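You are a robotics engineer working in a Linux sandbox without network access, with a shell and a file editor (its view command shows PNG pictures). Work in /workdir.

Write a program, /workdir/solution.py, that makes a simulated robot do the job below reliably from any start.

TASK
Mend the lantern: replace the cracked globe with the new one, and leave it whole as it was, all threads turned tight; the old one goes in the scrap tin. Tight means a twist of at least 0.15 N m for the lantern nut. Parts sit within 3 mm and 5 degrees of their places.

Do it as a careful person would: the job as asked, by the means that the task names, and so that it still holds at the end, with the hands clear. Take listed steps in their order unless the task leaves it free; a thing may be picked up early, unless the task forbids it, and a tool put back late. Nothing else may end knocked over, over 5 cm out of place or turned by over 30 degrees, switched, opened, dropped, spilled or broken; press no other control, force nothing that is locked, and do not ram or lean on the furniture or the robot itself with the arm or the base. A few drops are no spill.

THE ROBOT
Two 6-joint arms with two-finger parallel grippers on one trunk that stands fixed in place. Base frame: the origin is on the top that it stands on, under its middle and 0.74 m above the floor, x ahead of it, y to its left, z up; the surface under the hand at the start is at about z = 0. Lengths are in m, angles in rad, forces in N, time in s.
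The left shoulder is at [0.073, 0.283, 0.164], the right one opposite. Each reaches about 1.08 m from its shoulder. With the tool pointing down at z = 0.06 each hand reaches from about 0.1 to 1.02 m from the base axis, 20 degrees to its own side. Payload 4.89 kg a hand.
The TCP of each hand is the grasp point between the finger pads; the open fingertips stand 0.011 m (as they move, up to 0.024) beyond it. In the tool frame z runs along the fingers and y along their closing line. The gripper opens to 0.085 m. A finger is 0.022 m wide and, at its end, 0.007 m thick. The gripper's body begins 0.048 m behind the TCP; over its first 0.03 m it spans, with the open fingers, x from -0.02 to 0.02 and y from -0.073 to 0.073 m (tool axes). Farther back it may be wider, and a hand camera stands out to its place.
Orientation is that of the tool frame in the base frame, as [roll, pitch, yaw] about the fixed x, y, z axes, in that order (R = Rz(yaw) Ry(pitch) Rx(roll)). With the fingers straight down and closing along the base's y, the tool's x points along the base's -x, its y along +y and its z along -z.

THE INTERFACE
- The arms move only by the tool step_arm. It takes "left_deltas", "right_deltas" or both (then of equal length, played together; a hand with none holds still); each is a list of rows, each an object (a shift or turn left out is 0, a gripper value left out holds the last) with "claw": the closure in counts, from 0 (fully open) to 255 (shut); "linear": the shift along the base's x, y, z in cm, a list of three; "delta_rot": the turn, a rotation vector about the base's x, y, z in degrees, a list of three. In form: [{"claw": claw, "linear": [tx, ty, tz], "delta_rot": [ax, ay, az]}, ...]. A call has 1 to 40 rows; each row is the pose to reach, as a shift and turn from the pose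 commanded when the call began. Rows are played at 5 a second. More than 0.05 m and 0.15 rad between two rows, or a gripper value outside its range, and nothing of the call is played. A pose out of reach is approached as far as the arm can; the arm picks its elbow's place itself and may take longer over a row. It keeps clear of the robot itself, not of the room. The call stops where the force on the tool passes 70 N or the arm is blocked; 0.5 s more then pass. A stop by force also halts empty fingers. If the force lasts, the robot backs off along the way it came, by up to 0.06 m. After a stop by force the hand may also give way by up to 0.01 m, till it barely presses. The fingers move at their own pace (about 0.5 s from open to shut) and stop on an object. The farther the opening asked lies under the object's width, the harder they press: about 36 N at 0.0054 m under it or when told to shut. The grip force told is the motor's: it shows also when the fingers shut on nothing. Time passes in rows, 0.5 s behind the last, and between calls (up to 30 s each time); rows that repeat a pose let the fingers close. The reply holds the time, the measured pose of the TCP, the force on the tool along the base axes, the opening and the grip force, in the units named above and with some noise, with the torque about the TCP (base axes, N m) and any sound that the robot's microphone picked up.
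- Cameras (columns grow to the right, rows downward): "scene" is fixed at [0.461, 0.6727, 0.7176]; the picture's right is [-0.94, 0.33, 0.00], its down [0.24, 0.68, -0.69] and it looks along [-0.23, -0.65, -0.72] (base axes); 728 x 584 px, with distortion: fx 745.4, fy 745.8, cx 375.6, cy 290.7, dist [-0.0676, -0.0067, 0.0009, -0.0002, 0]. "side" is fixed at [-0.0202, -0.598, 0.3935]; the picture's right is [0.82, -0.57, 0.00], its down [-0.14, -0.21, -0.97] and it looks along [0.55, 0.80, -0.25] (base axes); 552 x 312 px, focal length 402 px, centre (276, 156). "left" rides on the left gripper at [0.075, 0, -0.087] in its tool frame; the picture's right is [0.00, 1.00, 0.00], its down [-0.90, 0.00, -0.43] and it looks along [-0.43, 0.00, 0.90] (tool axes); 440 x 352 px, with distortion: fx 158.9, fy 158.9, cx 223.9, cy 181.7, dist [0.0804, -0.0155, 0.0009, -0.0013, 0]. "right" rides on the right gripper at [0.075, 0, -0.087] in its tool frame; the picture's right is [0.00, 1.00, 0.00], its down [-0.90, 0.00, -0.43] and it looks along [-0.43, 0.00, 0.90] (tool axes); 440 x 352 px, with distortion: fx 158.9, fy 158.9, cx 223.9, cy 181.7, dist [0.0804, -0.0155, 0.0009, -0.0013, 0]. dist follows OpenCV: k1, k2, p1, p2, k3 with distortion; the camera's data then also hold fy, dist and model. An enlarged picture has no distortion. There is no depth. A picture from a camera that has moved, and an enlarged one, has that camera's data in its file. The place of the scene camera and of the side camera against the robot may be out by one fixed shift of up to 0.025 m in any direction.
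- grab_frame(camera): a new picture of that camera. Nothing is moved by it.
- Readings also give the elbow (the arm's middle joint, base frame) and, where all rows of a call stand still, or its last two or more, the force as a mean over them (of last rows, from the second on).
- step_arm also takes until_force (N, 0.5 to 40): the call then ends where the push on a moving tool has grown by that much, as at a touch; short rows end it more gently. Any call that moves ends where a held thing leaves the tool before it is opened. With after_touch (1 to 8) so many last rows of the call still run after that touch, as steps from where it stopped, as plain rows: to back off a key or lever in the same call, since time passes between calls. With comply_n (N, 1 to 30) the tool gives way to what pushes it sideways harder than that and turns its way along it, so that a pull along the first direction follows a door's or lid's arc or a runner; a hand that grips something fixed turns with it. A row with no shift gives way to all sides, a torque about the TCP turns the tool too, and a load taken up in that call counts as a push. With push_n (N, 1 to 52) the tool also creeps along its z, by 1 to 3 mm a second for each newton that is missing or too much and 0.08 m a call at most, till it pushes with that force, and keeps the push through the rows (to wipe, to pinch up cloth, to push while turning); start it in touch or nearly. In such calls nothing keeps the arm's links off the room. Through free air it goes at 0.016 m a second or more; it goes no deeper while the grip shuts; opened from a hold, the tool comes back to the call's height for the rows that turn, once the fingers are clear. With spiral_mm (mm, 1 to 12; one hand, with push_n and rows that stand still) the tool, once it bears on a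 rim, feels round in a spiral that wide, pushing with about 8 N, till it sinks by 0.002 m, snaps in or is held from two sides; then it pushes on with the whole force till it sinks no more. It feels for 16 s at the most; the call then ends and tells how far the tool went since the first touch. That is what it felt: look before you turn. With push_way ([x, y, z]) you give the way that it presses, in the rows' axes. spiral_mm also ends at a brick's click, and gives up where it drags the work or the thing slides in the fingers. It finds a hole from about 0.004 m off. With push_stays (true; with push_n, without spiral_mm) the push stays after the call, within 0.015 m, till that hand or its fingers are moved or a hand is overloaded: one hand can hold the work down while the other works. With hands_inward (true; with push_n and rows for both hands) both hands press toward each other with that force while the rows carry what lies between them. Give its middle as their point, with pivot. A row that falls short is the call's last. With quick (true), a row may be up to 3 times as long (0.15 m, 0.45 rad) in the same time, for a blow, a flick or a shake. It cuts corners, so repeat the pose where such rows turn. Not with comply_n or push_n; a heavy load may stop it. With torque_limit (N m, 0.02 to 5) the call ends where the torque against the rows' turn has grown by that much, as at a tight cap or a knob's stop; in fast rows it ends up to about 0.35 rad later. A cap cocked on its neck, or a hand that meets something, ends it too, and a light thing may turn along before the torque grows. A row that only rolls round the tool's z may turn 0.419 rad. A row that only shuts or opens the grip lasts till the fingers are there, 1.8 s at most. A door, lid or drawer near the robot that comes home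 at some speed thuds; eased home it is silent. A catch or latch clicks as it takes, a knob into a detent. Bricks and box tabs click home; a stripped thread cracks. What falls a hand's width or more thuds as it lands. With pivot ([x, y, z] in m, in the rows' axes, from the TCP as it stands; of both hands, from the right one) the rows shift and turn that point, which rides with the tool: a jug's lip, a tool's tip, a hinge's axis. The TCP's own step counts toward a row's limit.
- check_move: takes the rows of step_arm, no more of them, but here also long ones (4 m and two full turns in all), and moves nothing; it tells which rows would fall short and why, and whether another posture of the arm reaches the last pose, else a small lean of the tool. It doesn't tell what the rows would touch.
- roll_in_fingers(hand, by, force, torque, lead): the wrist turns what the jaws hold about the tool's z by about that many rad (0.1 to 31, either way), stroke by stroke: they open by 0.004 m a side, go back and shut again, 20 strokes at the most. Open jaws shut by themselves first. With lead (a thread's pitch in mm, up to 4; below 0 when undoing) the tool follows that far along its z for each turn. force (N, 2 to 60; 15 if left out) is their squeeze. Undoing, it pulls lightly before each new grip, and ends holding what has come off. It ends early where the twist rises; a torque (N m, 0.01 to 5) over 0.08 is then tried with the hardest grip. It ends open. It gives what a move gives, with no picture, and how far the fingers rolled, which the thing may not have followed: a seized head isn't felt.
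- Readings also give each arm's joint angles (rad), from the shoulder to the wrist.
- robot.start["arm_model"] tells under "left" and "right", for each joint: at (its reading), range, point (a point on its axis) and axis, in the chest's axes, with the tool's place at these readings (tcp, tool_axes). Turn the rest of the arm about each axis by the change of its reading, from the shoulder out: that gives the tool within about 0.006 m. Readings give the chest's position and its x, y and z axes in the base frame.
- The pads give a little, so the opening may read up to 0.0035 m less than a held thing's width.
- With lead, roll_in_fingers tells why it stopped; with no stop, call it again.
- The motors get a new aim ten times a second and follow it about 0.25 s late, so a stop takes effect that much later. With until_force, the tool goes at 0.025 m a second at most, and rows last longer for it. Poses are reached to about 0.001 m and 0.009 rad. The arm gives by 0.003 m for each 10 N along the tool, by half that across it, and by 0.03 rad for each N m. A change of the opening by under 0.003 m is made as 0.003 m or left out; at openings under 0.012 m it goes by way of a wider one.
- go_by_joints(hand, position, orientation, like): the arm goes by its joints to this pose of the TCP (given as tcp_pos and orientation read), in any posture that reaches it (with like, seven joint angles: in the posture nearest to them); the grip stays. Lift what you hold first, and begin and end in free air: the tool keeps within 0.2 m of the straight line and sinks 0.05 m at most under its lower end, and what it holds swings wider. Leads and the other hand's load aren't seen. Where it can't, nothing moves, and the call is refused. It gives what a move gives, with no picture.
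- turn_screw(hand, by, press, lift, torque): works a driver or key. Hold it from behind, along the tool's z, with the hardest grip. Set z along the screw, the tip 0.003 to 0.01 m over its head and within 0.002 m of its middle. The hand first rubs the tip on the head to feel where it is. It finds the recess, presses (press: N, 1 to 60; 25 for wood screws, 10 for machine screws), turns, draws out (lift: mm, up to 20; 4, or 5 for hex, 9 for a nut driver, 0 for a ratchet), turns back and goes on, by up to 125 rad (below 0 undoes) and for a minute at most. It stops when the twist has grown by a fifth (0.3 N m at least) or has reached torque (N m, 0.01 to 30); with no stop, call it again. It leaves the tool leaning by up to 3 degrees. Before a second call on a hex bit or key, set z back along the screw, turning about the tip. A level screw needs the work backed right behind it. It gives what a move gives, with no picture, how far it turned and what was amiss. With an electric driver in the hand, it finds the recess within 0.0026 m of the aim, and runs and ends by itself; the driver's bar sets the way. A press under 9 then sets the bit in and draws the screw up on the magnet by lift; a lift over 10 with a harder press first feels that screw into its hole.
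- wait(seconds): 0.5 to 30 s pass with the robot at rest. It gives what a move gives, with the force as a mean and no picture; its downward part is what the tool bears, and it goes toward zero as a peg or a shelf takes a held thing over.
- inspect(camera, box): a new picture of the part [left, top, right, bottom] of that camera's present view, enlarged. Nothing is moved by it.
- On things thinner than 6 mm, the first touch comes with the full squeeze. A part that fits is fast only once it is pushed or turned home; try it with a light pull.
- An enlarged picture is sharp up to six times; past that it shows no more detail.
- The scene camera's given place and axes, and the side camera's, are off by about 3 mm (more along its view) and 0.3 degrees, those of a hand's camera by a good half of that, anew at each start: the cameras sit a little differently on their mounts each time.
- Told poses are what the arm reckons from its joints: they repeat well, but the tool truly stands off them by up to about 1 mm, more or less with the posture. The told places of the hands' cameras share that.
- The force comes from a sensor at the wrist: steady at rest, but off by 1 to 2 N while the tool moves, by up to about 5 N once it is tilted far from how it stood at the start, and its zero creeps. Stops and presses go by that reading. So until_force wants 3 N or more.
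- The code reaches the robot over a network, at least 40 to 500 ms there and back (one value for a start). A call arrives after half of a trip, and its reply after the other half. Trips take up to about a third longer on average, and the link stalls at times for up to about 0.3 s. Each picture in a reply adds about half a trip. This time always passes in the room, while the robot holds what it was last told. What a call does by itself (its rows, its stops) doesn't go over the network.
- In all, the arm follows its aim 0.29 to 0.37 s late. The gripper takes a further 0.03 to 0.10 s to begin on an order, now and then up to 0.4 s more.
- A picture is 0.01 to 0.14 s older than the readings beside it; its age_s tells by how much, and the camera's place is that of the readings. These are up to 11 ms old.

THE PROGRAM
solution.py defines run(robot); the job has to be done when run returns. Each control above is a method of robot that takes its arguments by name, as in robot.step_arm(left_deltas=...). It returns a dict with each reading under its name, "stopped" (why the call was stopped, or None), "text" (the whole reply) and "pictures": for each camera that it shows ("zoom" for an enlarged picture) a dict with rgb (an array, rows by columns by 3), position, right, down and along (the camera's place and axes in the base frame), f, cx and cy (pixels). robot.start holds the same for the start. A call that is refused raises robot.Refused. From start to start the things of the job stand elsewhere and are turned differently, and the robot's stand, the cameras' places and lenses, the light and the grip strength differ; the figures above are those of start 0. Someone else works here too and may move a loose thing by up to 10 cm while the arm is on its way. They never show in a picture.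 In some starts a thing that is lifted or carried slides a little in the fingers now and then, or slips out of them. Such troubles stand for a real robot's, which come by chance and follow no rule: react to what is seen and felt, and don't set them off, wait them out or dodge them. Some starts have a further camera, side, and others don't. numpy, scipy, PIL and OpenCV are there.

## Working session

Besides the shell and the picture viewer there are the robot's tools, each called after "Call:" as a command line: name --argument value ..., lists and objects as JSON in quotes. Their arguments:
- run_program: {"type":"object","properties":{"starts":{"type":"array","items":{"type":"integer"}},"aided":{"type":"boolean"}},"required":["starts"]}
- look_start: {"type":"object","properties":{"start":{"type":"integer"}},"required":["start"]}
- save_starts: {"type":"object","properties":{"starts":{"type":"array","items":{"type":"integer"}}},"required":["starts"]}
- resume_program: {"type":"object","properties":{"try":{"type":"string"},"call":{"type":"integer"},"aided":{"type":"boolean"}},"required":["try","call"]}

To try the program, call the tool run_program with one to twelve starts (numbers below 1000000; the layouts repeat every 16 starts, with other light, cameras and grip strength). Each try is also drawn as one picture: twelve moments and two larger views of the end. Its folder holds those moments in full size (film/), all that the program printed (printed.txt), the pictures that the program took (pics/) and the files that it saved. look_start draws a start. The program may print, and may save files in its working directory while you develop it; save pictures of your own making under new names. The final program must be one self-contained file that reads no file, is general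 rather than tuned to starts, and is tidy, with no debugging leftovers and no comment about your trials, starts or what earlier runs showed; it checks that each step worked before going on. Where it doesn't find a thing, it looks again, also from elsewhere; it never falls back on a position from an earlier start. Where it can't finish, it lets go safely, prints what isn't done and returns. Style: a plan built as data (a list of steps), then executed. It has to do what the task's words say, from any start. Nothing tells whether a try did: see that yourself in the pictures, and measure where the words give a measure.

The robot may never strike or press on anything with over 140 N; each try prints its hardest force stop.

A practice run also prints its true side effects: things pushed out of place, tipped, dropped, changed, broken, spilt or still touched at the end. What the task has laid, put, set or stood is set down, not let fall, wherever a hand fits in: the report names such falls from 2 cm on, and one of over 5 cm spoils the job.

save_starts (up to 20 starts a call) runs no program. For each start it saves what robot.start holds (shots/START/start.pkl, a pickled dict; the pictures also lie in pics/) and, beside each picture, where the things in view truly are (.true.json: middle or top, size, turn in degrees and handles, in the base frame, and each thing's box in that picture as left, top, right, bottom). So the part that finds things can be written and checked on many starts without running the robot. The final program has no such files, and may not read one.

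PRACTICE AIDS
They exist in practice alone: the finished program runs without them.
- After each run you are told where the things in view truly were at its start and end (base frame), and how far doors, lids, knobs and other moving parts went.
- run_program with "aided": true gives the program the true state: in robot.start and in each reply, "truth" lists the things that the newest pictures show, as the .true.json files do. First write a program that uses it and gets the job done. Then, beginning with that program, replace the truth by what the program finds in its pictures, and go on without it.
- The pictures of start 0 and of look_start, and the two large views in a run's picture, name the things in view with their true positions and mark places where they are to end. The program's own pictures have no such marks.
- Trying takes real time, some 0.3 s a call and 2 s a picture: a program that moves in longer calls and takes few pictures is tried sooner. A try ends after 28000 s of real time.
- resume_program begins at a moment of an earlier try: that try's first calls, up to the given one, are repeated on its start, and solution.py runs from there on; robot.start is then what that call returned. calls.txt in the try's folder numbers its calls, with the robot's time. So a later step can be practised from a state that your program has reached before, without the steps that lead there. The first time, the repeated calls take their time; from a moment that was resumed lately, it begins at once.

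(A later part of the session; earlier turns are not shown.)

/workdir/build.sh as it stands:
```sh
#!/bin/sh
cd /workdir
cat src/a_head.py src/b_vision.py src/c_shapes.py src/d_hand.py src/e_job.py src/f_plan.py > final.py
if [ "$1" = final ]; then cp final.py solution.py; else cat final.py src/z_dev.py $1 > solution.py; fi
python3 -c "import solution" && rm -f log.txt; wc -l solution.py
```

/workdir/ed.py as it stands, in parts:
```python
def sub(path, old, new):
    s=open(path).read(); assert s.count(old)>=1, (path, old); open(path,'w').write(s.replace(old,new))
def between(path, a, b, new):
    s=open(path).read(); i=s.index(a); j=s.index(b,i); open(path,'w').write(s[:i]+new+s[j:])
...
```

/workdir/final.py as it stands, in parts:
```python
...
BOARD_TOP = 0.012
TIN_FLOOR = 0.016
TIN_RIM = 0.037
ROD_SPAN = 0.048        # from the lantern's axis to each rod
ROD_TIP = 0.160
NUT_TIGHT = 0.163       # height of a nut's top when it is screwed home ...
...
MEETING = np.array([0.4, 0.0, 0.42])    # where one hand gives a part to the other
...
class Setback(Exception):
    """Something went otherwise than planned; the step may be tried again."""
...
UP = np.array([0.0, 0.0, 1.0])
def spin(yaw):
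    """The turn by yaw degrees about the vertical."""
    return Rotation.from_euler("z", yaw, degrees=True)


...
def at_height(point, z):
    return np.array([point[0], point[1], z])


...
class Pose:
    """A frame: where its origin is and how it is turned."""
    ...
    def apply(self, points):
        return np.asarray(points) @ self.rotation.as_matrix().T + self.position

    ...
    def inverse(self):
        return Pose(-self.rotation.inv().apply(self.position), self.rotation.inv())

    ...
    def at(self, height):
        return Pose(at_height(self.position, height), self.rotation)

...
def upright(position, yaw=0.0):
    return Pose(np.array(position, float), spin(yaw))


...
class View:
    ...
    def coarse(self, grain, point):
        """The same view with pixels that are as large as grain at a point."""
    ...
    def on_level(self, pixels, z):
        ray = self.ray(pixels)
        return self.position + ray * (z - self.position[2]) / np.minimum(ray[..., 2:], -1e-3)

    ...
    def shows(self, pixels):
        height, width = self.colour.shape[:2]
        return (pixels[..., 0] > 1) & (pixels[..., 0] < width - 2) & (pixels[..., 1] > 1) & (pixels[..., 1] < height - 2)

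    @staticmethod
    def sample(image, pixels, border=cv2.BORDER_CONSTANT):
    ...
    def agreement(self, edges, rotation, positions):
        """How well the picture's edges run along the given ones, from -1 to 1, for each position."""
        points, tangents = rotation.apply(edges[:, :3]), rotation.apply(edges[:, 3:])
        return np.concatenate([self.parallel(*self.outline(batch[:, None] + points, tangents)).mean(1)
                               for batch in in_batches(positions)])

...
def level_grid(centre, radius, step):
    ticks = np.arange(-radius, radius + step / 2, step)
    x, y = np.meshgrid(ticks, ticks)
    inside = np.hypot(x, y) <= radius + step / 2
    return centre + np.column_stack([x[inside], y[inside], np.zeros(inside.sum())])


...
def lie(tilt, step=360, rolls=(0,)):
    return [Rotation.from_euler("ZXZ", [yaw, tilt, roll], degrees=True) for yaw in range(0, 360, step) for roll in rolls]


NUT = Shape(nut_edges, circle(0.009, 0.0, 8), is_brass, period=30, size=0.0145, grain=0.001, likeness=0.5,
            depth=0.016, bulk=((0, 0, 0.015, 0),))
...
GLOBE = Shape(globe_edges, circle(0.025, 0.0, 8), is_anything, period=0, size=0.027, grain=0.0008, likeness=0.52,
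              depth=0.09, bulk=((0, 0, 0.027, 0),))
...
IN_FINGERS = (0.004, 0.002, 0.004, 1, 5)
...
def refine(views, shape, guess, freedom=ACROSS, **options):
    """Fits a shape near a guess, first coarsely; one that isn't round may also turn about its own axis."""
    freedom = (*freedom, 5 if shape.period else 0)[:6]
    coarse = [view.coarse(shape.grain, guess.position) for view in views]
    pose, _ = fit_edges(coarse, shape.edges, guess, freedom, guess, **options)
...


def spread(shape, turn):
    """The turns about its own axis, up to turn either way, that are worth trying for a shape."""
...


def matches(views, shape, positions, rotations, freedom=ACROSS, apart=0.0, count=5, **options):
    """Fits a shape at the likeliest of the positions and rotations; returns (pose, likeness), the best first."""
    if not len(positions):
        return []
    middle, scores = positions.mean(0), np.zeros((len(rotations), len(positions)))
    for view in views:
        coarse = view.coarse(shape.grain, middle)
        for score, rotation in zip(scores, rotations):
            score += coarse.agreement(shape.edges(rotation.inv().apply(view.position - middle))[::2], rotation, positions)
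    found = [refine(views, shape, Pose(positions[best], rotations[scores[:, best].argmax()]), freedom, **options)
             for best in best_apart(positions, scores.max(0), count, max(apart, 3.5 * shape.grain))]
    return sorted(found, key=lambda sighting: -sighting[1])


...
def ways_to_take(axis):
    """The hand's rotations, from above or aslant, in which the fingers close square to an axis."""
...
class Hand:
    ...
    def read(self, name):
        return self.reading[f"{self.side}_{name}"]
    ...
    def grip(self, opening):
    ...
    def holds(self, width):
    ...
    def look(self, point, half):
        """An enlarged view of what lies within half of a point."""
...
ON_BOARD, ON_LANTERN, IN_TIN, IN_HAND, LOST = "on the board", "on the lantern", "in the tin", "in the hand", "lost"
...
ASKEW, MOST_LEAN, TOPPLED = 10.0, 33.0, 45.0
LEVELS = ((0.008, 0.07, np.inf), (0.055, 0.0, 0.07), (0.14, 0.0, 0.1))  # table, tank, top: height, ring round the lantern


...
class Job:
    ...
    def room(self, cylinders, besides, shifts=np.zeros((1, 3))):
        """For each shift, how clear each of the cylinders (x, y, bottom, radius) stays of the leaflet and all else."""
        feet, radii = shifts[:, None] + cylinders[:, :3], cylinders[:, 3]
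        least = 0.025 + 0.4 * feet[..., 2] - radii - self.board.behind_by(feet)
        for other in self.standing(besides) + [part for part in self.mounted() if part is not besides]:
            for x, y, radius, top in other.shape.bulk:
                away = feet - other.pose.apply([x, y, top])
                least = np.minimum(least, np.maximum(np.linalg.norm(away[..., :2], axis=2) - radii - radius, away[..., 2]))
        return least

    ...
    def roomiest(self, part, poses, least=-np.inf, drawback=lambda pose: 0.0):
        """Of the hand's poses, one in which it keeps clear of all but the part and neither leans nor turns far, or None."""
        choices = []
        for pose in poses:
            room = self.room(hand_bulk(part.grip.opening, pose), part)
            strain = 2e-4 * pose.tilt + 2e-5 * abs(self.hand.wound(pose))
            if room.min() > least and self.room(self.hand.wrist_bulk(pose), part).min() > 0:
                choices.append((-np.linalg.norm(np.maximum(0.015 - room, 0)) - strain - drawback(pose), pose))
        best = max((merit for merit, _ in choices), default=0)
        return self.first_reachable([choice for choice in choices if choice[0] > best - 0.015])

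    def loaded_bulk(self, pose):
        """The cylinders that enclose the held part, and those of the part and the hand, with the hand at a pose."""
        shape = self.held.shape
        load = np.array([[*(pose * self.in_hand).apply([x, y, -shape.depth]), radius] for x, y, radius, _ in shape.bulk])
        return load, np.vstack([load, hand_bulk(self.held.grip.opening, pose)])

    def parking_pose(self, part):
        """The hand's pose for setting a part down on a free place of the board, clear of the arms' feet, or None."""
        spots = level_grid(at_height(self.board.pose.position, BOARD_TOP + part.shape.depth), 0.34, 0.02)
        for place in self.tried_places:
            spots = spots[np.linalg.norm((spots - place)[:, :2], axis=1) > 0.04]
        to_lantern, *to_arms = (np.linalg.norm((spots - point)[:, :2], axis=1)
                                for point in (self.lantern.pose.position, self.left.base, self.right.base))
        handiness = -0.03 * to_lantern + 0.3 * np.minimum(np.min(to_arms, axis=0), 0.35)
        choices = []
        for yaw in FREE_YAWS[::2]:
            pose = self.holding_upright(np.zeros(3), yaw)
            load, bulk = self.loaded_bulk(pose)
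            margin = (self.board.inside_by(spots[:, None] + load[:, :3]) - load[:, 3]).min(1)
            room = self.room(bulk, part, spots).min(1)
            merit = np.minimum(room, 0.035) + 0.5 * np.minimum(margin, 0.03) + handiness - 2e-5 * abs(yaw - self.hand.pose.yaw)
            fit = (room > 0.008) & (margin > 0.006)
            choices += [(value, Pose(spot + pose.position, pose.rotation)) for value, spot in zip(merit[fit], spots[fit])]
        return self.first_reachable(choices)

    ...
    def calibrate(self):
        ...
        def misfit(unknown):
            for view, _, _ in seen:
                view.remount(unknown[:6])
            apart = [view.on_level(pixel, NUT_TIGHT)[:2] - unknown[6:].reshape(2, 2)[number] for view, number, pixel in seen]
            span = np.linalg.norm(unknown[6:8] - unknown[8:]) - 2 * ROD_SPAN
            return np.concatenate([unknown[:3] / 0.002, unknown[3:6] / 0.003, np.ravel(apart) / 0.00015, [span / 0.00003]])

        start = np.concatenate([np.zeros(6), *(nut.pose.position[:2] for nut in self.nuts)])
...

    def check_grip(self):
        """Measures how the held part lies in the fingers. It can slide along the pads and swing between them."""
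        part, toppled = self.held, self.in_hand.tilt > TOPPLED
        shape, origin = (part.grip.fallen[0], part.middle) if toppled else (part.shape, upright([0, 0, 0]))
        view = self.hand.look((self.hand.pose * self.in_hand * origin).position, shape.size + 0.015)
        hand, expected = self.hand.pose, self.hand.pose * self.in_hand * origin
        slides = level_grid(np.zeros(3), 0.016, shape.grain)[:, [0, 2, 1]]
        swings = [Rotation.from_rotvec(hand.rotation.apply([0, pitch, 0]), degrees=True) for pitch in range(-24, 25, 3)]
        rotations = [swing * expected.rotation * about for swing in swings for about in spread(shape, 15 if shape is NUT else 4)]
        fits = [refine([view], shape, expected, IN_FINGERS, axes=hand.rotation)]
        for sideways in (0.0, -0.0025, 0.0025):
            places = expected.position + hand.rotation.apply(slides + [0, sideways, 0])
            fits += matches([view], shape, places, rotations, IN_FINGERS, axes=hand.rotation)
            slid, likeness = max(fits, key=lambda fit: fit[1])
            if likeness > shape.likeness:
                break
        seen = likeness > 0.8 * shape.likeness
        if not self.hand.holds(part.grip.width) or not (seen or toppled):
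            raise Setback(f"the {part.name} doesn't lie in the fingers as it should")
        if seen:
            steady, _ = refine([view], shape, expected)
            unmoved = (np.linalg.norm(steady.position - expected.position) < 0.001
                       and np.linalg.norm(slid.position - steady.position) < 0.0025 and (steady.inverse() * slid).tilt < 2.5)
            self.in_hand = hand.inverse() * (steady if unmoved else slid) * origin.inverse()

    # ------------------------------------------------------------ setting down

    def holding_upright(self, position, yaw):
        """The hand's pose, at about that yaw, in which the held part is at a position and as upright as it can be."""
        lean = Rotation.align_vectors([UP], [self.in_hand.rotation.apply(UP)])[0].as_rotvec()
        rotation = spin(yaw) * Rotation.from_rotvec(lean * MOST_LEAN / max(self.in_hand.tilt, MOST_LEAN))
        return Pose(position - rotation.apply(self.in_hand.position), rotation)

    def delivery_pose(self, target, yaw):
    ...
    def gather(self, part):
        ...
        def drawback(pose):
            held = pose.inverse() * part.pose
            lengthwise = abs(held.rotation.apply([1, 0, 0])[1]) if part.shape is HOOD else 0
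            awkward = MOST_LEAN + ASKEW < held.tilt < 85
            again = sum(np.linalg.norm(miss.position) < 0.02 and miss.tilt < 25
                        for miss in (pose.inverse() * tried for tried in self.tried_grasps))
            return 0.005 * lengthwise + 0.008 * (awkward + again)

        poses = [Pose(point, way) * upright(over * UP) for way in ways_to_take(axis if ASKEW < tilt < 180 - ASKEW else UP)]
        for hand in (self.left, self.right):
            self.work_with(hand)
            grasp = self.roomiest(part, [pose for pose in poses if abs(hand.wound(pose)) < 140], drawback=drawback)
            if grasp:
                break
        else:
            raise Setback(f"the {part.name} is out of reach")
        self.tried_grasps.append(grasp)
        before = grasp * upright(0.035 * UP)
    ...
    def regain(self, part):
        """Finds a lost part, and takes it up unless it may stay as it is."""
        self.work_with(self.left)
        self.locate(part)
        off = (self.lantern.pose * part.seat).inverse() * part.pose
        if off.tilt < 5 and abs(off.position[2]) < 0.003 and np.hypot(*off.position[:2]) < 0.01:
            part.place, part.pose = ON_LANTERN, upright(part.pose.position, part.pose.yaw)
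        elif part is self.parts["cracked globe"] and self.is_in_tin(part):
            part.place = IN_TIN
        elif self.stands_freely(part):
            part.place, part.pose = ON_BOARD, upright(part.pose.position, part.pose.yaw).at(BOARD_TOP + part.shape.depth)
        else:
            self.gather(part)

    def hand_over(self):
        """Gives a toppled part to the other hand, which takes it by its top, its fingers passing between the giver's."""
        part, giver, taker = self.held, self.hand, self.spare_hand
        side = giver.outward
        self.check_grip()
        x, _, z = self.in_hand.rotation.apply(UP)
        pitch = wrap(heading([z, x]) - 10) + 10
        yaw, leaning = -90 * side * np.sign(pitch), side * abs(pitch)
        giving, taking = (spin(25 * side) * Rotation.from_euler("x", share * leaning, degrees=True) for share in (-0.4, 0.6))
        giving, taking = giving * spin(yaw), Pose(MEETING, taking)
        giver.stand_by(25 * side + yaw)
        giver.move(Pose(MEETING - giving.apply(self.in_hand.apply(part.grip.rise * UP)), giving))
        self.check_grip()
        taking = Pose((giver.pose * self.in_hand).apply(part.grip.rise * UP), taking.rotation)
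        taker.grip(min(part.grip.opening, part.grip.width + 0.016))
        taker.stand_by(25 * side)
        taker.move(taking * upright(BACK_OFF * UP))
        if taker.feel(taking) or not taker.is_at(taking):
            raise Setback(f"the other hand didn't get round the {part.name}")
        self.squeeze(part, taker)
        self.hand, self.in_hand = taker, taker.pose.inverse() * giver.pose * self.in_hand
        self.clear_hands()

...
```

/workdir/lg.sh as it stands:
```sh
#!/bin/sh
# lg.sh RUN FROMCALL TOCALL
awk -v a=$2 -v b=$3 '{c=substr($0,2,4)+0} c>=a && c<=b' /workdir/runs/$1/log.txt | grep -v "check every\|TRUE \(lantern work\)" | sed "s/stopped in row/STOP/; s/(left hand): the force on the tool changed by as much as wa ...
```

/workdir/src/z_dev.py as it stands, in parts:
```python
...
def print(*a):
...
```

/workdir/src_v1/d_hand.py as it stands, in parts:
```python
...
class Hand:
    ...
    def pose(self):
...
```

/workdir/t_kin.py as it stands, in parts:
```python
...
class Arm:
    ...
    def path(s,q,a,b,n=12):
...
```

```bash
cd /workdir && ./build.sh final && ls runs | tail -30 && ls runs/$(ls runs | tail -1)
```

```text
1531 solution.py
020_start100
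020_start101
020_start102
020_start103
020_start104
020_start105
021_start0
021_start1
021_start2
021_start3
021_start5
021_start6
022_start1
022_start10
022_start12
022_start2
022_start7
022_start9
023_start1
023_start11
023_start12
023_start13
023_start4
023_start8
024_start11
025_start11
026_start0
026_start15
026_start3
026_start6
calls.txt
film
film.png
log.txt
pics
printed.txt
solution.py
state_00.pkl
state_01.pkl
state_02.pkl
state_03.pkl
state_04.pkl
state_05.pkl
state_06.pkl
state_07.pkl
state_99.pkl
```

```bash
cd /workdir && ./lg.sh 026_start0 345 400 | head -90
```

```text
[ 345 810.5] arm 2 [0.3649, 0.2527, 0.1412] yaw -1.9 tilt 40 F [0.2, 1.6, 0.9] Mz -0.13 w 0.0744 g 0.1 
[ 345 810.5] TRUE globe [0.35, 0.25, 0.039] yaw -83.0 tilt 90 [0.004, 0.074]
[ 347 821.5] arm 33 uf [0.3645, 0.2524, 0.2999] yaw -1.3 tilt 40 F [0.5, 1.4, 0.5] Mz -0.14 w 0.0744 g 0.1 
[ 348 823.7] arm 7 [0.364, 0.2525, 0.3003] yaw 0.2 F [0.8, -0.6, -1.0] Mz 0.0 w 0.0744 g 0.0 
[ 349 825.0] arm 2 [0.3639, 0.2527, 0.3003] yaw 0.2 F [0.7, -0.9, -0.9] Mz 0.01 w 0.0504 g 0.0 
[ 349 825.0] PRINT Trying to seat the new globe: (test) the thing left the tool.
[ 350 826.0] arm 1 [0.3639, 0.2527, 0.3003] yaw 0.2 F [0.7, -1.0, -1.0] Mz -0.01 w 0.0504 g 0.1 
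[ 351 827.2] RARM 2 [0.5, -0.45, 0.3799] yaw 0.2 F [-0.5, 0.0, 0.3] Mz 0.0 w 0.0848 g 0.1 
[ 352 828.5] arm 2 [0.3639, 0.2527, 0.3003] yaw 0.2 F [0.5, -0.9, -1.0] Mz 0.0 w 0.0624 g 0.1 
[ 353 832.3] arm 15 [0.3476, 0.1496, 0.3195] yaw -94.3 F [0.4, 0.5, -1.3] Mz 0.0 w 0.0624 g 0.1 
[ 354 832.3] picture 99 [174, 63, 275, 143]
[ 355 834.6] arm 7 [0.1883, 0.1624, 0.3192] yaw -94.2 F [0.4, -0.1, -0.7] Mz -0.01 w 0.0624 g 0.0 
[ 356 834.6] picture 100 [257, 62, 358, 143]
[ 357 837.9] arm 12 [0.507, 0.1375, 0.3189] yaw -94.3 F [-0.3, -0.1, -0.8] Mz 0.0 w 0.0624 g 0.0 
[ 358 837.9] picture 101 [90, 62, 191, 143]
[ 358 837.9] how_it_lies [0.3527 0.2247 0.057 ] -> ([0.3488 0.2476 0.0399] y101.6 t90.8) [(0.27, 91, True), (0.23, 90, False), (0.22, 90, False), (0.19, 91, False)] cpu 73
[ 358 837.9] examine new globe [0.3527 0.2247 0.057 ] -> True 
[ 358 837.9] locate new globe -> None 
[ 359 837.9] roomiest new globe [..] -> ([0.3493 0.2504 0.0505] y10.5 t15.0) 
[ 360 842.9] arm 2 [0.5068, 0.1374, 0.319] yaw -94.3 F [0.1, 0.3, -0.8] Mz -0.02 w 0.0852 g 0.0 
[ 361 847.0] arm 17 [0.3517, 0.2589, 0.2549] yaw 10.6 tilt 15 F [-0.2, -0.8, -0.4] Mz 0.03 w 0.0852 g 0.1 
[ 362 855.0] arm 36 uf [0.3517, 0.2592, 0.084] yaw 10.5 tilt 15 F [-0.1, -0.1, -0.3] Mz 0.06 w 0.0852 g 0.0 
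[ 363 857.3] arm 8 uf [0.3502, 0.25, 0.0505] yaw 10.5 tilt 15 F [-0.8, 0.0, 0.1] Mz 0.08 w 0.0852 g 0.0 
[ 364 858.9] arm 2 [0.3502, 0.25, 0.0507] yaw 10.4 tilt 15 F [-0.5, -1.3, 2.1] Mz 0.01 w 0.0536 g 17.4 
[ 364 858.9] TRUE globe [0.35, 0.246, 0.039] yaw -79.0 tilt 90 [0.003, 0.075]
[ 365 861.9] arm 11 uf [0.3502, 0.2508, 0.0685] yaw 10.5 tilt 15 F [0.3, 0.0, -2.4] Mz 0.01 w 0.0536 g 17.5 
[ 365 861.9] TRUE globe [0.35, 0.247, 0.057] yaw -79.0 tilt 90 [0.02, 0.093]
[ 366 865.5] arm 14 [0.3503, 0.25, 0.255] yaw 10.5 tilt 15 F [0.2, -0.6, -2.5] Mz -0.02 w 0.0536 g 18.1 
[ 366 865.5] TRUE globe [0.35, 0.247, 0.243] yaw -79.0 tilt 90 [0.207, 0.279]
[ 366 865.5] gather new globe -> None 
[ 366 865.5] regain new globe -> None 
[ 367 865.5] picture 102 [117, 129, 330, 300]
[ 367 865.5] check_grip -> None ([ 0.0434 -0.0017 -0.0154] y93.8 t75.6)
[ 368 869.1] arm 13 [0.4007, 0.1999, 0.42] yaw -65.0 F [0.5, 0.0, -1.9] Mz -0.04 w 0.0536 g 17.8 
[ 368 869.1] TRUE globe [0.401, 0.2, 0.408] yaw -152.0 tilt 95 [0.366, 0.45]
[ 369 871.3] arm 7 [0.3849, 0.0377, 0.4164] yaw -65.1 tilt 30 F [-1.3, 0.1, -1.5] Mz 0.14 w 0.0536 g 17.5 
[ 369 871.3] TRUE globe [0.388, 0.032, 0.406] yaw -130.0 tilt 126 [0.349, 0.463]
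[ 370 871.3] picture 103 [126, 127, 317, 280]
[ 370 871.3] check_grip -> None ([ 0.0444 -0.0041 -0.0163] y93.9 t75.1)
[ 371 873.0] RARM 2 [0.5, -0.45, 0.3799] yaw 0.2 F [-0.4, 0.0, 0.4] Mz -0.01 w 0.07 g 0.1 
[ 372 876.0] RARM 11 [0.4, -0.2, 0.4194] yaw 25.1 F [0.1, -0.3, 0.4] Mz 0.01 w 0.07 g 0.0 
[ 373 878.3] RARM 8 [0.4228, -0.0533, 0.476] yaw 25.1 tilt 45 F [-1.8, -1.1, 2.0] Mz -0.2 w 0.07 g 0.0 
[ 374 882.4] RARM 18 uf [0.4008, -0.0075, 0.426] yaw 25.1 tilt 45 F [-1.0, -1.2, 1.8] Mz -0.13 w 0.07 g 0.1 STOP 17 (right hand): the force on the tool changed by as much as was asked; the 
[ 374 882.4] TRUE globe [0.388, 0.032, 0.404] yaw -130.0 tilt 124 [0.348, 0.461]
[ 374 882.4] PRINT Trying to seat the new globe: the other hand didn't get round the new globe.
[ 375 883.4] arm 1 [0.3852, 0.0379, 0.4145] yaw -65.1 tilt 30 F [-1.3, 0.3, -2.0] Mz 0.12 w 0.0532 g 17.0 
[ 376 884.7] RARM 2 [0.401, -0.0076, 0.4264] yaw 25.1 tilt 46 F [-1.0, -0.8, 1.4] Mz -0.11 w 0.082 g 0.1 
[ 377 887.5] RARM 10 [0.4247, -0.0596, 0.4823] yaw 25.1 tilt 46 F [-0.8, -0.9, 2.2] Mz -0.11 w 0.082 g 0.1 
[ 378 889.9] RARM 8 [0.4004, -0.2005, 0.4206] yaw 25.1 F [-0.3, -0.1, 0.7] Mz 0.02 w 0.082 g 0.0 
[ 379 892.9] RARM 11 [0.5001, -0.4501, 0.3801] yaw -0.3 F [-0.5, -0.1, 0.5] Mz 0.0 w 0.082 g 0.1 
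[ 380 895.6] arm 10 [0.3674, 0.0737, 0.4844] yaw -65.1 tilt 30 F [-1.0, 0.1, -1.3] Mz 0.11 w 0.0528 g 20.7 
[ 380 895.6] TRUE globe [0.37, 0.067, 0.473] yaw -129.0 tilt 124 [0.417, 0.53]
[ 381 897.6] arm 6 [0.4005, 0.2005, 0.4193] yaw -65.1 F [0.4, 0.0, -2.5] Mz 0.0 w 0.0528 g 20.7 
[ 381 897.6] TRUE globe [0.401, 0.2, 0.406] yaw -152.0 tilt 94 [0.365, 0.447]
[ 382 897.6] picture 104 [125, 128, 314, 279]
[ 382 897.6] check_grip -> None ([ 0.0606 -0.003 -0.0194] y95.7 t69.3)
[ 383 899.9] arm 6 [0.3784, 0.0545, 0.4135] yaw -64.9 tilt 28 F [-1.1, 0.0, -1.4] Mz 0.1 w 0.0528 g 20.8 
[ 383 899.9] TRUE globe [0.381, 0.048, 0.402] yaw -131.0 tilt 121 [0.346, 0.458]
[ 384 899.9] picture 105 [135, 146, 306, 283]
[ 384 899.9] check_grip -> None ([ 0.0613 -0.0062 -0.0213] y95.8 t69.1)
[ 385 901.6] RARM 2 [0.5001, -0.4501, 0.3801] yaw -0.3 F [-0.3, -0.1, 0.6] Mz 0.0 w 0.07 g 0.1 
[ 386 904.5] RARM 11 [0.3996, -0.1999, 0.4205] yaw 24.9 F [0.2, -0.3, 0.7] Mz 0.01 w 0.07 g 0.0 
[ 387 906.7] RARM 7 [0.4206, -0.0505, 0.4781] yaw 25.0 tilt 41 F [-1.1, -1.2, 1.6] Mz -0.13 w 0.07 g 0.0 
[ 388 910.4] RARM 18 uf [0.4024, -0.0136, 0.433] yaw 25.0 tilt 42 F [-0.6, -1.6, 2.2] Mz -0.11 w 0.07 g 0.1 STOP 15 (right hand): the force on the tool changed by as much as was asked; the 
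[ 388 910.4] TRUE globe [0.381, 0.049, 0.402] yaw -131.0 tilt 121 [0.346, 0.458]
[ 388 910.4] PRINT Trying to seat the new globe: the other hand didn't get round the new globe.
[ 389 911.3] arm 1 [0.3782, 0.055, 0.4135] yaw -64.9 tilt 28 F [-1.3, 0.8, -1.8] Mz 0.13 w 0.0528 g 21.0 
[ 390 912.7] RARM 2 [0.4024, -0.0137, 0.433] yaw 25.0 tilt 42 F [-0.7, -0.2, 1.8] Mz -0.06 w 0.0828 g 0.0 
[ 391 915.5] RARM 10 [0.4254, -0.062, 0.4927] yaw 25.0 tilt 42 F [-0.8, -0.7, 1.8] Mz -0.1 w 0.0828 g 0.0 
[ 392 917.6] RARM 7 [0.4003, -0.2004, 0.4203] yaw 25.2 F [0.3, -0.1, 0.1] Mz 0.0 w 0.0828 g 0.0 
[ 393 920.6] RARM 11 [0.5, -0.4503, 0.3792] yaw -0.1 F [-0.2, 0.1, 0.6] Mz 0.0 w 0.0828 g 0.0 
[ 394 923.4] arm 10 [0.3622, 0.0883, 0.4837] yaw -64.9 tilt 28 F [-0.3, 0.3, -1.6] Mz 0.05 w 0.0528 g 20.1 
[ 394 923.4] TRUE globe [0.365, 0.082, 0.472] yaw -131.0 tilt 121 [0.417, 0.528]
[ 395 925.3] arm 6 [0.4005, 0.2005, 0.4195] yaw -64.9 F [0.7, -0.6, -1.4] Mz 0.0 w 0.0528 g 20.9 
[ 395 925.3] TRUE globe [0.401, 0.2, 0.407] yaw -152.0 tilt 94 [0.366, 0.447]
[ 396 925.3] picture 106 [133, 147, 302, 282]
[ 396 925.3] check_grip -> None ([ 0.0618 -0.0031 -0.0222] y95.7 t69.2)
[ 397 927.6] arm 6 [0.3776, 0.0568, 0.4162] yaw -65.1 tilt 28 F [0.0, 0.2, -1.0] Mz 0.05 w 0.0524 g 18.3 
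[ 397 927.6] TRUE globe [0.38, 0.05, 0.404] yaw -129.0 tilt 121 [0.348, 0.46]
[ 398 927.6] picture 107 [137, 147, 304, 281]
[ 398 927.6] check_grip -> None ([ 0.0616 -0.0063 -0.0232] y95.7 t69.4)
[ 399 929.3] RARM 2 [0.4999, -0.4501, 0.3792] yaw -0.1 F [-0.2, -0.1, 0.2] Mz 0.01 w 0.07 g 0.1 
[ 400 932.2] RARM 11 [0.4003, -0.2003, 0.4201] yaw 24.8 F [0.4, -0.3, 0.4] Mz -0.01 w 0.07 g 0.2 
```

```bash
cd /workdir && ./lg.sh 026_start6 255 315 | head -90
```

```text
[ 255 634.6] arm 38 uf [0.3332, 0.2141, 0.3] yaw -9.4 tilt 50 F [0.8, -0.4, -1.2] Mz -0.14 w 0.0745 g 0.1 
[ 256 637.1] arm 9 [0.3338, 0.2142, 0.3001] yaw -0.2 F [0.3, 0.3, 0.5] Mz 0.0 w 0.0745 g 0.1 
[ 257 638.5] arm 2 [0.3338, 0.2141, 0.3001] yaw -0.2 F [0.0, 0.3, 0.6] Mz 0.01 w 0.0504 g 0.0 
[ 257 638.5] PRINT Trying to put the cracked globe in the tin: (test) the thing left the tool.
[ 258 639.4] arm 1 [0.3338, 0.2141, 0.3001] yaw -0.2 F [0.0, 0.5, 0.1] Mz 0.0 w 0.0504 g 0.0 
[ 259 640.5] RARM 2 [0.5, -0.4496, 0.3799] yaw -0.0 F [1.1, -1.4, -0.9] Mz 0.0 w 0.0851 g 0.0 
[ 260 641.8] arm 2 [0.3338, 0.2141, 0.3001] yaw -0.2 F [0.1, 0.1, 0.5] Mz 0.0 w 0.0623 g 0.1 
[ 261 645.9] arm 17 [0.3094, 0.1433, 0.3197] yaw -109.1 F [0.9, 0.3, -0.3] Mz 0.01 w 0.0623 g 0.0 
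[ 262 645.9] picture 78 [173, 64, 273, 145]
[ 263 648.2] arm 7 [0.1578, 0.1952, 0.3192] yaw -109.1 F [0.7, 0.2, 0.0] Mz 0.02 w 0.0623 g 0.0 
[ 264 648.2] picture 79 [256, 62, 357, 143]
[ 265 651.4] arm 12 [0.4609, 0.0912, 0.32] yaw -109.1 F [-0.1, 0.4, 0.1] Mz 0.01 w 0.0623 g 0.1 
[ 266 651.4] picture 80 [89, 63, 190, 143]
[ 266 651.4] how_it_lies [0.3331 0.2146 0.057 ] -> ([0.3399 0.1941 0.0378] y100.9 t90.1) [(0.44, 90, True), (0.44, 90, True), (0.43, 90, True), (0.23, 92, False)] cpu 62
[ 266 651.4] examine cracked globe [0.3331 0.2146 0.057 ] -> True 
[ 266 651.4] locate cracked globe -> None 
[ 267 651.4] roomiest cracked globe [..] -> ([0.3347 0.1923 0.0474] y7.9 t30.0) 
[ 268 656.8] arm 2 [0.4607, 0.0913, 0.32] yaw -109.1 F [0.1, 0.5, -0.2] Mz 0.0 w 0.0851 g 0.0 
[ 269 661.3] arm 19 [0.319, 0.1855, 0.2551] yaw 7.8 tilt 30 F [1.1, 0.4, 0.0] Mz 0.03 w 0.0851 g 0.2 
[ 270 669.4] arm 37 uf [0.3186, 0.1854, 0.0774] yaw 7.8 tilt 30 F [0.6, 0.5, 0.0] Mz 0.04 w 0.0851 g 0.2 
[ 271 671.9] arm 9 uf [0.3353, 0.1921, 0.0472] yaw 7.8 tilt 30 F [0.1, 0.4, 0.3] Mz 0.03 w 0.0851 g 0.2 
[ 272 673.4] arm 2 [0.3354, 0.1919, 0.0475] yaw 7.7 tilt 30 F [-0.1, 0.8, 0.2] Mz -0.01 w 0.0532 g 19.2 
[ 272 673.4] TRUE globe [0.385, 0.148, 0.057] yaw 87.0 tilt 0 [0.012, 0.102]
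[ 272 673.4] TRUE cracked globe [0.341, 0.194, 0.038] yaw 101.0 tilt 90 [0.005, 0.071]
[ 273 676.3] arm 11 uf [0.3353, 0.1923, 0.0657] yaw 7.7 tilt 30 F [0.4, 0.7, -1.4] Mz 0.0 w 0.0532 g 18.9 
[ 273 676.3] TRUE cracked globe [0.341, 0.194, 0.056] yaw 101.0 tilt 90 [0.023, 0.089]
[ 274 679.8] arm 14 [0.3351, 0.1923, 0.2545] yaw 7.6 tilt 30 F [0.9, 0.6, -1.1] Mz 0.0 w 0.0525 g 18.0 
[ 274 679.8] TRUE cracked globe [0.341, 0.194, 0.245] yaw 100.0 tilt 90 [0.211, 0.28]
[ 274 679.8] gather cracked globe -> None 
[ 274 679.8] regain cracked globe -> None 
[ 275 679.8] picture 81 [117, 129, 330, 300]
[ 275 679.8] check_grip -> None ([ 0.0402 0.0006 -0.0325] y93.1 t118.8)
[ 276 683.4] arm 13 [0.4008, 0.1994, 0.42] yaw -64.6 F [0.4, 0.1, -0.9] Mz -0.01 w 0.0525 g 17.4 
[ 276 683.4] TRUE cracked globe [0.402, 0.198, 0.409] yaw 91.0 tilt 119 [0.359, 0.459]
[ 277 685.7] arm 8 [0.3812, 0.0396, 0.414] yaw -64.6 tilt 47 F [0.4, 1.0, -1.9] Mz -0.13 w 0.0525 g 17.4 
[ 277 685.7] TRUE cracked globe [0.385, 0.031, 0.408] yaw -31.0 tilt 71 [0.363, 0.452]
[ 278 685.7] picture 82 [117, 130, 330, 301]
[ 278 685.7] check_grip -> None ([ 0.0293 -0.0003 -0.0604] y94.3 t135.6)
[ 279 687.4] RARM 2 [0.5, -0.4495, 0.3799] yaw -0.0 F [0.8, -1.6, -0.9] Mz -0.01 w 0.0703 g 0.0 
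[ 280 690.2] RARM 11 [0.3997, -0.1997, 0.4197] yaw 24.8 F [-0.2, -1.5, -0.9] Mz -0.02 w 0.0703 g 0.1 
[ 281 693.4] RARM 12 [0.4366, -0.0815, 0.4211] yaw 25.1 tilt 71 F [-0.9, -3.5, 0.2] Mz -0.31 w 0.0703 g 0.1 
[ 282 697.6] RARM 18 uf [0.4044, -0.0123, 0.3955] yaw 25.1 tilt 71 F [-0.5, -4.1, -0.2] Mz -0.39 w 0.0703 g 0.0 
[ 283 698.9] RARM 2 [0.4044, -0.0124, 0.3943] yaw 25.1 tilt 71 F [-1.1, -4.0, 0.5] Mz -0.38 w 0.0504 g 0.1 
[ 283 698.9] PRINT Trying to put the cracked globe in the tin: the fingers didn't take the cracked globe.
[ 284 699.8] arm 1 [0.3812, 0.0395, 0.414] yaw -64.6 tilt 47 F [0.6, 0.8, -1.9] Mz -0.14 w 0.0525 g 17.6 
[ 285 701.3] RARM 2 [0.4044, -0.0124, 0.3943] yaw 25.1 tilt 71 F [-1.0, -3.9, 0.3] Mz -0.35 w 0.0623 g 0.0 
[ 286 703.8] RARM 9 [0.4366, -0.0808, 0.4206] yaw 25.1 tilt 71 F [-0.5, -3.1, -0.7] Mz -0.25 w 0.0623 g 0.1 
[ 287 706.9] RARM 12 [0.4006, -0.2001, 0.4203] yaw 25.0 F [0.0, -1.1, -1.0] Mz 0.0 w 0.0623 g 0.0 
[ 288 709.8] RARM 11 [0.4996, -0.4503, 0.3803] yaw 0.2 F [0.3, -0.9, -0.9] Mz -0.01 w 0.0623 g 0.0 
[ 289 712.5] arm 10 [0.3558, 0.0928, 0.4684] yaw -64.6 tilt 47 F [0.4, 0.3, -2.2] Mz -0.1 w 0.0525 g 17.4 
[ 289 712.5] TRUE cracked globe [0.36, 0.085, 0.462] yaw -31.0 tilt 71 [0.417, 0.507]
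[ 290 714.8] arm 8 [0.4012, 0.1994, 0.4199] yaw -64.8 F [0.4, 0.1, -1.0] Mz 0.01 w 0.0525 g 18.0 
[ 290 714.8] TRUE cracked globe [0.402, 0.198, 0.409] yaw 90.0 tilt 119 [0.359, 0.459]
[ 291 714.8] picture 83 [127, 124, 317, 276]
[ 291 714.8] check_grip -> None ([ 0.0291 -0.0025 -0.0606] y94.3 t135.6)
[ 292 717.6] arm 9 [0.378, 0.0539, 0.4326] yaw -64.8 tilt 54 F [0.2, 0.4, -2.3] Mz -0.1 w 0.0525 g 17.8 
[ 292 717.6] TRUE cracked globe [0.382, 0.045, 0.427] yaw -38.0 tilt 65 [0.379, 0.476]
[ 293 717.6] picture 84 [125, 124, 315, 276]
[ 293 717.6] check_grip -> None ([ 0.0264 0. -0.0572] y94.3 t135.5)
[ 294 719.3] RARM 2 [0.4995, -0.4501, 0.3803] yaw 0.2 F [-0.2, -1.1, -1.0] Mz 0.0 w 0.0703 g 0.1 
[ 295 722.2] RARM 11 [0.4, -0.2, 0.4199] yaw 25.1 F [-0.2, -1.0, -1.0] Mz -0.01 w 0.0703 g 0.0 
[ 296 725.5] RARM 13 [0.4343, -0.0671, 0.432] yaw 25.0 tilt 81 F [-0.7, -3.6, 0.5] Mz -0.32 w 0.0703 g 0.0 
[ 297 729.8] RARM 18 uf [0.4002, 0.0045, 0.4195] yaw 25.1 tilt 81 F [-0.5, -4.1, -0.3] Mz -0.32 w 0.0703 g 0.1 
[ 297 729.8] TRUE cracked globe [0.382, 0.045, 0.427] yaw -38.0 tilt 64 [0.379, 0.476]
[ 298 731.1] RARM 2 [0.4002, 0.0045, 0.4194] yaw 25.0 tilt 81 F [-0.4, -4.2, -0.3] Mz -0.31 w 0.0504 g 0.0 
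[ 298 731.1] PRINT Trying to put the cracked globe in the tin: the fingers didn't take the cracked globe.
[ 299 732.0] arm 1 [0.378, 0.0539, 0.4325] yaw -64.8 tilt 54 F [0.2, 0.3, -2.0] Mz -0.09 w 0.0525 g 17.3 
[ 300 733.3] RARM 2 [0.4002, 0.0045, 0.4194] yaw 25.1 tilt 81 F [-0.7, -4.0, -0.1] Mz -0.33 w 0.0623 g 0.0 
[ 301 736.0] RARM 10 [0.4333, -0.0674, 0.4312] yaw 25.0 tilt 81 F [-0.8, -3.1, 1.2] Mz -0.3 w 0.0623 g 0.0 
[ 302 739.3] RARM 13 [0.3999, -0.2004, 0.4203] yaw 24.9 F [0.2, -0.6, -0.6] Mz -0.01 w 0.0623 g 0.1 
[ 303 742.2] RARM 11 [0.5001, -0.4502, 0.3798] yaw 0.1 F [0.4, -1.5, -0.9] Mz -0.01 w 0.0623 g 0.2 
[ 304 744.9] arm 10 [0.3508, 0.1128, 0.479] yaw -64.8 tilt 54 F [0.3, 0.4, -2.7] Mz -0.12 w 0.0525 g 17.3 
[ 304 744.9] TRUE cracked globe [0.355, 0.104, 0.474] yaw -38.0 tilt 64 [0.426, 0.522]
[ 305 747.4] arm 9 [0.401, 0.1995, 0.4204] yaw -65.1 F [0.3, 0.1, -0.7] Mz 0.02 w 0.0522 g 16.6 
[ 305 747.4] TRUE cracked globe [0.402, 0.198, 0.408] yaw 86.0 tilt 118 [0.358, 0.458]
[ 306 747.4] picture 85 [125, 121, 321, 277]
[ 306 747.4] check_grip -> None ([ 0.0229 -0.0004 -0.0753] y95.5 t157.0)
[ 307 750.5] arm 10 [0.3714, 0.0638, 0.434] yaw -65.1 tilt 63 F [0.0, 1.1, -2.9] Mz -0.14 w 0.0522 g 17.0 
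[ 307 750.5] TRUE cracked globe [0.376, 0.054, 0.423] yaw -41.0 tilt 53 [0.37, 0.477]
[ 308 750.5] picture 86 [134, 132, 313, 275]
[ 308 750.5] check_grip -> None ([ 0.0257 0.0004 -0.0876] y95.6 t157.7)
[ 309 752.1] RARM 2 [0.5001, -0.4499, 0.3798] yaw 0.1 F [0.8, -1.6, -0.7] Mz 0.0 w 0.0703 g 0.1 
[ 310 755.1] RARM 11 [0.4, -0.1994, 0.4203] yaw 25.0 F [-0.1, -0.9, -1.0] Mz -0.01 w 0.0703 g 0.0 
[ 311 758.8] RARM 15 [0.4399, -0.0823, 0.4117] yaw 25.1 tilt 94 F [-1.0, -3.3, 0.8] Mz -0.35 w 0.0703 g 0.0 
[ 312 762.9] RARM 17 uf [0.406, -0.0109, 0.4167] yaw 25.1 tilt 94 F [-0.5, -4.0, 0.9] Mz -0.31 w 0.0703 g 0.0 
[ 313 764.2] RARM 2 [0.406, -0.0109, 0.4166] yaw 25.1 tilt 94 F [-1.0, -3.7, 0.9] Mz -0.36 w 0.0504 g 0.0 
[ 313 764.2] PRINT Trying to put the cracked globe in the tin: the fingers didn't take the cracked globe.
[ 314 765.1] arm 1 [0.3715, 0.0639, 0.4339] yaw -65.0 tilt 63 F [0.2, 0.8, -2.6] Mz -0.15 w 0.0522 g 16.6 
[ 315 766.4] RARM 2 [0.4061, -0.0109, 0.4165] yaw 25.1 tilt 94 F [-1.2, -3.8, 0.8] Mz -0.39 w 0.0623 g 0.0 
```

```bash
cd /workdir && cp -r src src_v6 && cat ed.py && awk 'length > 120 {print FILENAME": "FNR": "length}' src/[a-f]_*.py; python3 -m pyflakes final.py 2>&1 | head; python3 -m pycodestyle --version; python3 -m flake8 --version; python3 -m pylint --version
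```

```text
def sub(path, old, new):
    s=open(path).read(); assert s.count(old)>=1, (path, old); open(path,'w').write(s.replace(old,new))
def between(path, a, b, new):
    s=open(path).read(); i=s.index(a); j=s.index(b,i); open(path,'w').write(s[:i]+new+s[j:])
A,B,C,D,J,F=['/workdir/src/'+f for f in ('a_head.py','b_vision.py','c_shapes.py','d_hand.py','e_job.py','f_plan.py')]
src/b_vision.py: 158: 121
src/c_shapes.py: 114: 121
src/c_shapes.py: 169: 122
src/e_job.py: 12: 122
src/e_job.py: 198: 123
src/e_job.py: 207: 124
src/e_job.py: 220: 121
src/e_job.py: 237: 127
src/e_job.py: 239: 122
src/e_job.py: 286: 125
src/e_job.py: 288: 123
src/e_job.py: 388: 129
src/e_job.py: 402: 125
src/e_job.py: 632: 123
src/e_job.py: 669: 121
src/e_job.py: 674: 121
src/e_job.py: 681: 125
python3.13: No module named pyflakes
python3.13: No module named pycodestyle
python3.13: No module named flake8
python3.13: No module named pylint
```

```bash
cd /workdir && cat > /tmp/e1.py <<'EOF'
import sys; sys.path.insert(0,'/workdir')
from ed import *
between(J, '    def check_grip(self):', '    # ------------------------------------------------------------ setting down', '''    def measure_grip(self, shape, origin):
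        """Notes how the held part lies, if that can be seen. It can slide along the pads and swing between them."""
        view = self.hand.look((self.hand.pose * self.in_hand * origin).position, shape.size + 0.015)
        hand, expected = self.hand.pose, self.hand.pose * self.in_hand * origin
        slides = level_grid(np.zeros(3), 0.016, shape.grain)[:, [0, 2, 1]]
        swings = [Rotation.from_rotvec(hand.rotation.apply([0, pitch, 0]), degrees=True) for pitch in range(-24, 25, 3)]
        turns = spread(shape, 15 if shape is NUT else 4)
        rotations = [swing * expected.rotation * about for swing in swings for about in turns]
        fits = [refine([view], shape, expected, IN_FINGERS, axes=hand.rotation)]
        for sideways in (0.0, -0.0025, 0.0025):
            places = expected.position + hand.rotation.apply(slides + [0, sideways, 0])
            fits += matches([view], shape, places, rotations, IN_FINGERS, axes=hand.rotation)
            slid, likeness = max(fits, key=lambda fit: fit[1])
            if likeness > shape.likeness:
                break
        if likeness <= 0.8 * shape.likeness:
            return False
        steady, _ = refine([view], shape, expected)
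        slip = steady.inverse() * slid
        unmoved = (np.linalg.norm(steady.position - expected.position) < 0.001
                   and np.linalg.norm(slip.position) < 0.0025 and slip.tilt < 2.5)
        self.in_hand = hand.inverse() * (steady if unmoved else slid) * origin.inverse()
        return True

    def check_grip(self):
        """Checks that the part is still held, and how. A globe on its side shows too little for that."""
        part, toppled = self.held, self.in_hand.tilt > TOPPLED
        if toppled and part.shape is not GLOBE:
            self.measure_grip(part.grip.fallen[0], part.middle)
        if not (toppled or self.measure_grip(part.shape, upright([0, 0, 0]))) or not self.hand.holds(part.grip.width):
            raise Setback(f"the {part.name} doesn't lie in the fingers as it should")

''')
sub(B, '''        height, width = self.colour.shape[:2]
        return (pixels[..., 0] > 1) & (pixels[..., 0] < width - 2) & (pixels[..., 1] > 1) & (pixels[..., 1] < height - 2)
''', '''        height, width = self.colour.shape[:2]
        x, y = pixels[..., 0], pixels[..., 1]
        return (x > 1) & (x < width - 2) & (y > 1) & (y < height - 2)
''')
sub(C, '''    return [Rotation.from_euler("ZXZ", [yaw, tilt, roll], degrees=True) for yaw in range(0, 360, step) for roll in rolls]
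''', '''    return [Rotation.from_euler("ZXZ", [yaw, tilt, roll], degrees=True)
            for yaw in range(0, 360, step) for roll in rolls]
''')
sub(C, '''            score += coarse.agreement(shape.edges(rotation.inv().apply(view.position - middle))[::2], rotation, positions)
''', '''            edges = shape.edges(rotation.inv().apply(view.position - middle))
            score += coarse.agreement(edges[::2], rotation, positions)
''')
sub(J, '''LEVELS = ((0.008, 0.07, np.inf), (0.055, 0.0, 0.07), (0.14, 0.0, 0.1))  # table, tank, top: height, ring round the lantern
''', '''# Where a part may fall (the table, the tank, the lantern's top), as height, least and most distance from the lantern.
LEVELS = ((0.008, 0.07, np.inf), (0.055, 0.0, 0.07), (0.14, 0.0, 0.1))
''')
sub(J, '''                least = np.minimum(least, np.maximum(np.linalg.norm(away[..., :2], axis=2) - radii - radius, away[..., 2]))
''', '''                beside = np.linalg.norm(away[..., :2], axis=2) - radii - radius
                least = np.minimum(least, np.maximum(beside, away[..., 2]))
''')
sub(J, '''        """Of the hand's poses, one in which it keeps clear of all but the part and neither leans nor turns far, or None."""
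''', '''        """Of the hand's poses, one that keeps it clear of all but the part and neither leans nor turns far, or None."""
''')
sub(J, '''        shape = self.held.shape
        load = np.array([[*(pose * self.in_hand).apply([x, y, -shape.depth]), radius] for x, y, radius, _ in shape.bulk])
''', '''        shape, carried = self.held.shape, pose * self.in_hand
        load = np.array([[*carried.apply([x, y, -shape.depth]), radius] for x, y, radius, _ in shape.bulk])
''')
sub(J, '''            merit = np.minimum(room, 0.035) + 0.5 * np.minimum(margin, 0.03) + handiness - 2e-5 * abs(yaw - self.hand.pose.yaw)
            fit = (room > 0.008) & (margin > 0.006)
            choices += [(value, Pose(spot + pose.position, pose.rotation)) for value, spot in zip(merit[fit], spots[fit])]
''', '''            strain = 2e-5 * abs(yaw - self.hand.pose.yaw)
            merits = np.minimum(room, 0.035) + 0.5 * np.minimum(margin, 0.03) + handiness - strain
            free = (room > 0.008) & (margin > 0.006)
            choices += [(merit, upright(spot) * pose) for merit, spot in zip(merits[free], spots[free])]
''')
sub(J, '''            apart = [view.on_level(pixel, NUT_TIGHT)[:2] - unknown[6:].reshape(2, 2)[number] for view, number, pixel in seen]
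            span = np.linalg.norm(unknown[6:8] - unknown[8:]) - 2 * ROD_SPAN
            return np.concatenate([unknown[:3] / 0.002, unknown[3:6] / 0.003, np.ravel(apart) / 0.00015, [span / 0.00003]])
''', '''            places = unknown[6:].reshape(2, 2)
            apart = np.ravel([view.on_level(pixel, NUT_TIGHT)[:2] - places[number] for view, number, pixel in seen])
            span = np.linalg.norm(places[0] - places[1]) - 2 * ROD_SPAN
            return np.concatenate([unknown[:3] / 0.002, unknown[3:6] / 0.003, apart / 0.00015, [span / 0.00003]])
''')
sub(J, '''        poses = [Pose(point, way) * upright(over * UP) for way in ways_to_take(axis if ASKEW < tilt < 180 - ASKEW else UP)]
''', '''        ways = ways_to_take(axis if ASKEW < tilt < 180 - ASKEW else UP)
        poses = [Pose(point, way) * upright(over * UP) for way in ways]
''')
sub(J, '''            part.place, part.pose = ON_BOARD, upright(part.pose.position, part.pose.yaw).at(BOARD_TOP + part.shape.depth)
''', '''            standing = at_height(part.pose.position, BOARD_TOP + part.shape.depth)
            part.place, part.pose = ON_BOARD, upright(standing, part.pose.yaw)
''')
sub(J, '''        """Gives a toppled part to the other hand, which takes it by its top, its fingers passing between the giver's."""
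''', '''        """Gives a toppled part to the other hand, which takes it by its top, one finger passing between the giver's."""
''')
sub(J, '''        giving, taking = (spin(25 * side) * Rotation.from_euler("x", share * leaning, degrees=True) for share in (-0.4, 0.6))
        giving, taking = giving * spin(yaw), Pose(MEETING, taking)
''', '''        giving = spin(25 * side) * Rotation.from_euler("x", -0.4 * leaning, degrees=True) * spin(yaw)
        facing = spin(25 * side) * Rotation.from_euler("x", 0.6 * leaning, degrees=True)
''')
sub(J, '''        taking = Pose((giver.pose * self.in_hand).apply(part.grip.rise * UP), taking.rotation)
''', '''        taking = Pose((giver.pose * self.in_hand).apply(part.grip.rise * UP), facing)
''')
EOF
python3 /tmp/e1.py && ./build.sh x_topple.py && awk 'length > 120 {print FILENAME": "FNR": "length}' src/[a-f]_*.py
cat > /tmp/unused.py <<'EOF'
import ast,re,collections
s=open('/workdir/final.py').read(); t=ast.parse(s)
names=set()
for n in ast.walk(t):
    if isinstance(n,(ast.FunctionDef,ast.ClassDef)): names.add(n.name)
    if isinstance(n,ast.Name) and isinstance(n.ctx,ast.Store): names.add(n.id)
    if isinstance(n,ast.Attribute) and isinstance(n.ctx,ast.Store): names.add(n.attr)
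    if isinstance(n,ast.alias): names.add(n.asname or n.name)
loads=collections.Counter()
for n in ast.walk(t):
    if isinstance(n,ast.Name) and isinstance(n.ctx,ast.Load): loads[n.id]+=1
    if isinstance(n,ast.Attribute) and isinstance(n.ctx,ast.Load): loads[n.attr]+=1
print([n for n in names if not loads[n]])
for f in ast.walk(t):
    if isinstance(f,ast.FunctionDef):
        st={n.id for n in ast.walk(f) if isinstance(n,ast.Name) and isinstance(n.ctx,ast.Store)}|{a.arg for a in f.args.args}
        ld={n.id for n in ast.walk(f) if isinstance(n,ast.Name) and isinstance(n.ctx,ast.Load)}
        if st-ld-{'_','self'}: print(f.name, st-ld-{'_','self'})
EOF
python3 /tmp/unused.py
```

```text
1657 solution.py
['TIN_RIM', '__mul__', '_', 'run', '__init__', 'score']
nut_edges {'eye'}
hood_edges {'eye'}
globe_edges {'eye'}
tin_edges {'eye'}
tank_edges {'eye'}
matches {'score'}
```

```bash
cd /workdir && python3 - <<'EOF'
from ed import *
sub(A,"TIN_RIM = 0.037\n","")
EOF
./build.sh x_topple.py
```

```text
1656 solution.py
```

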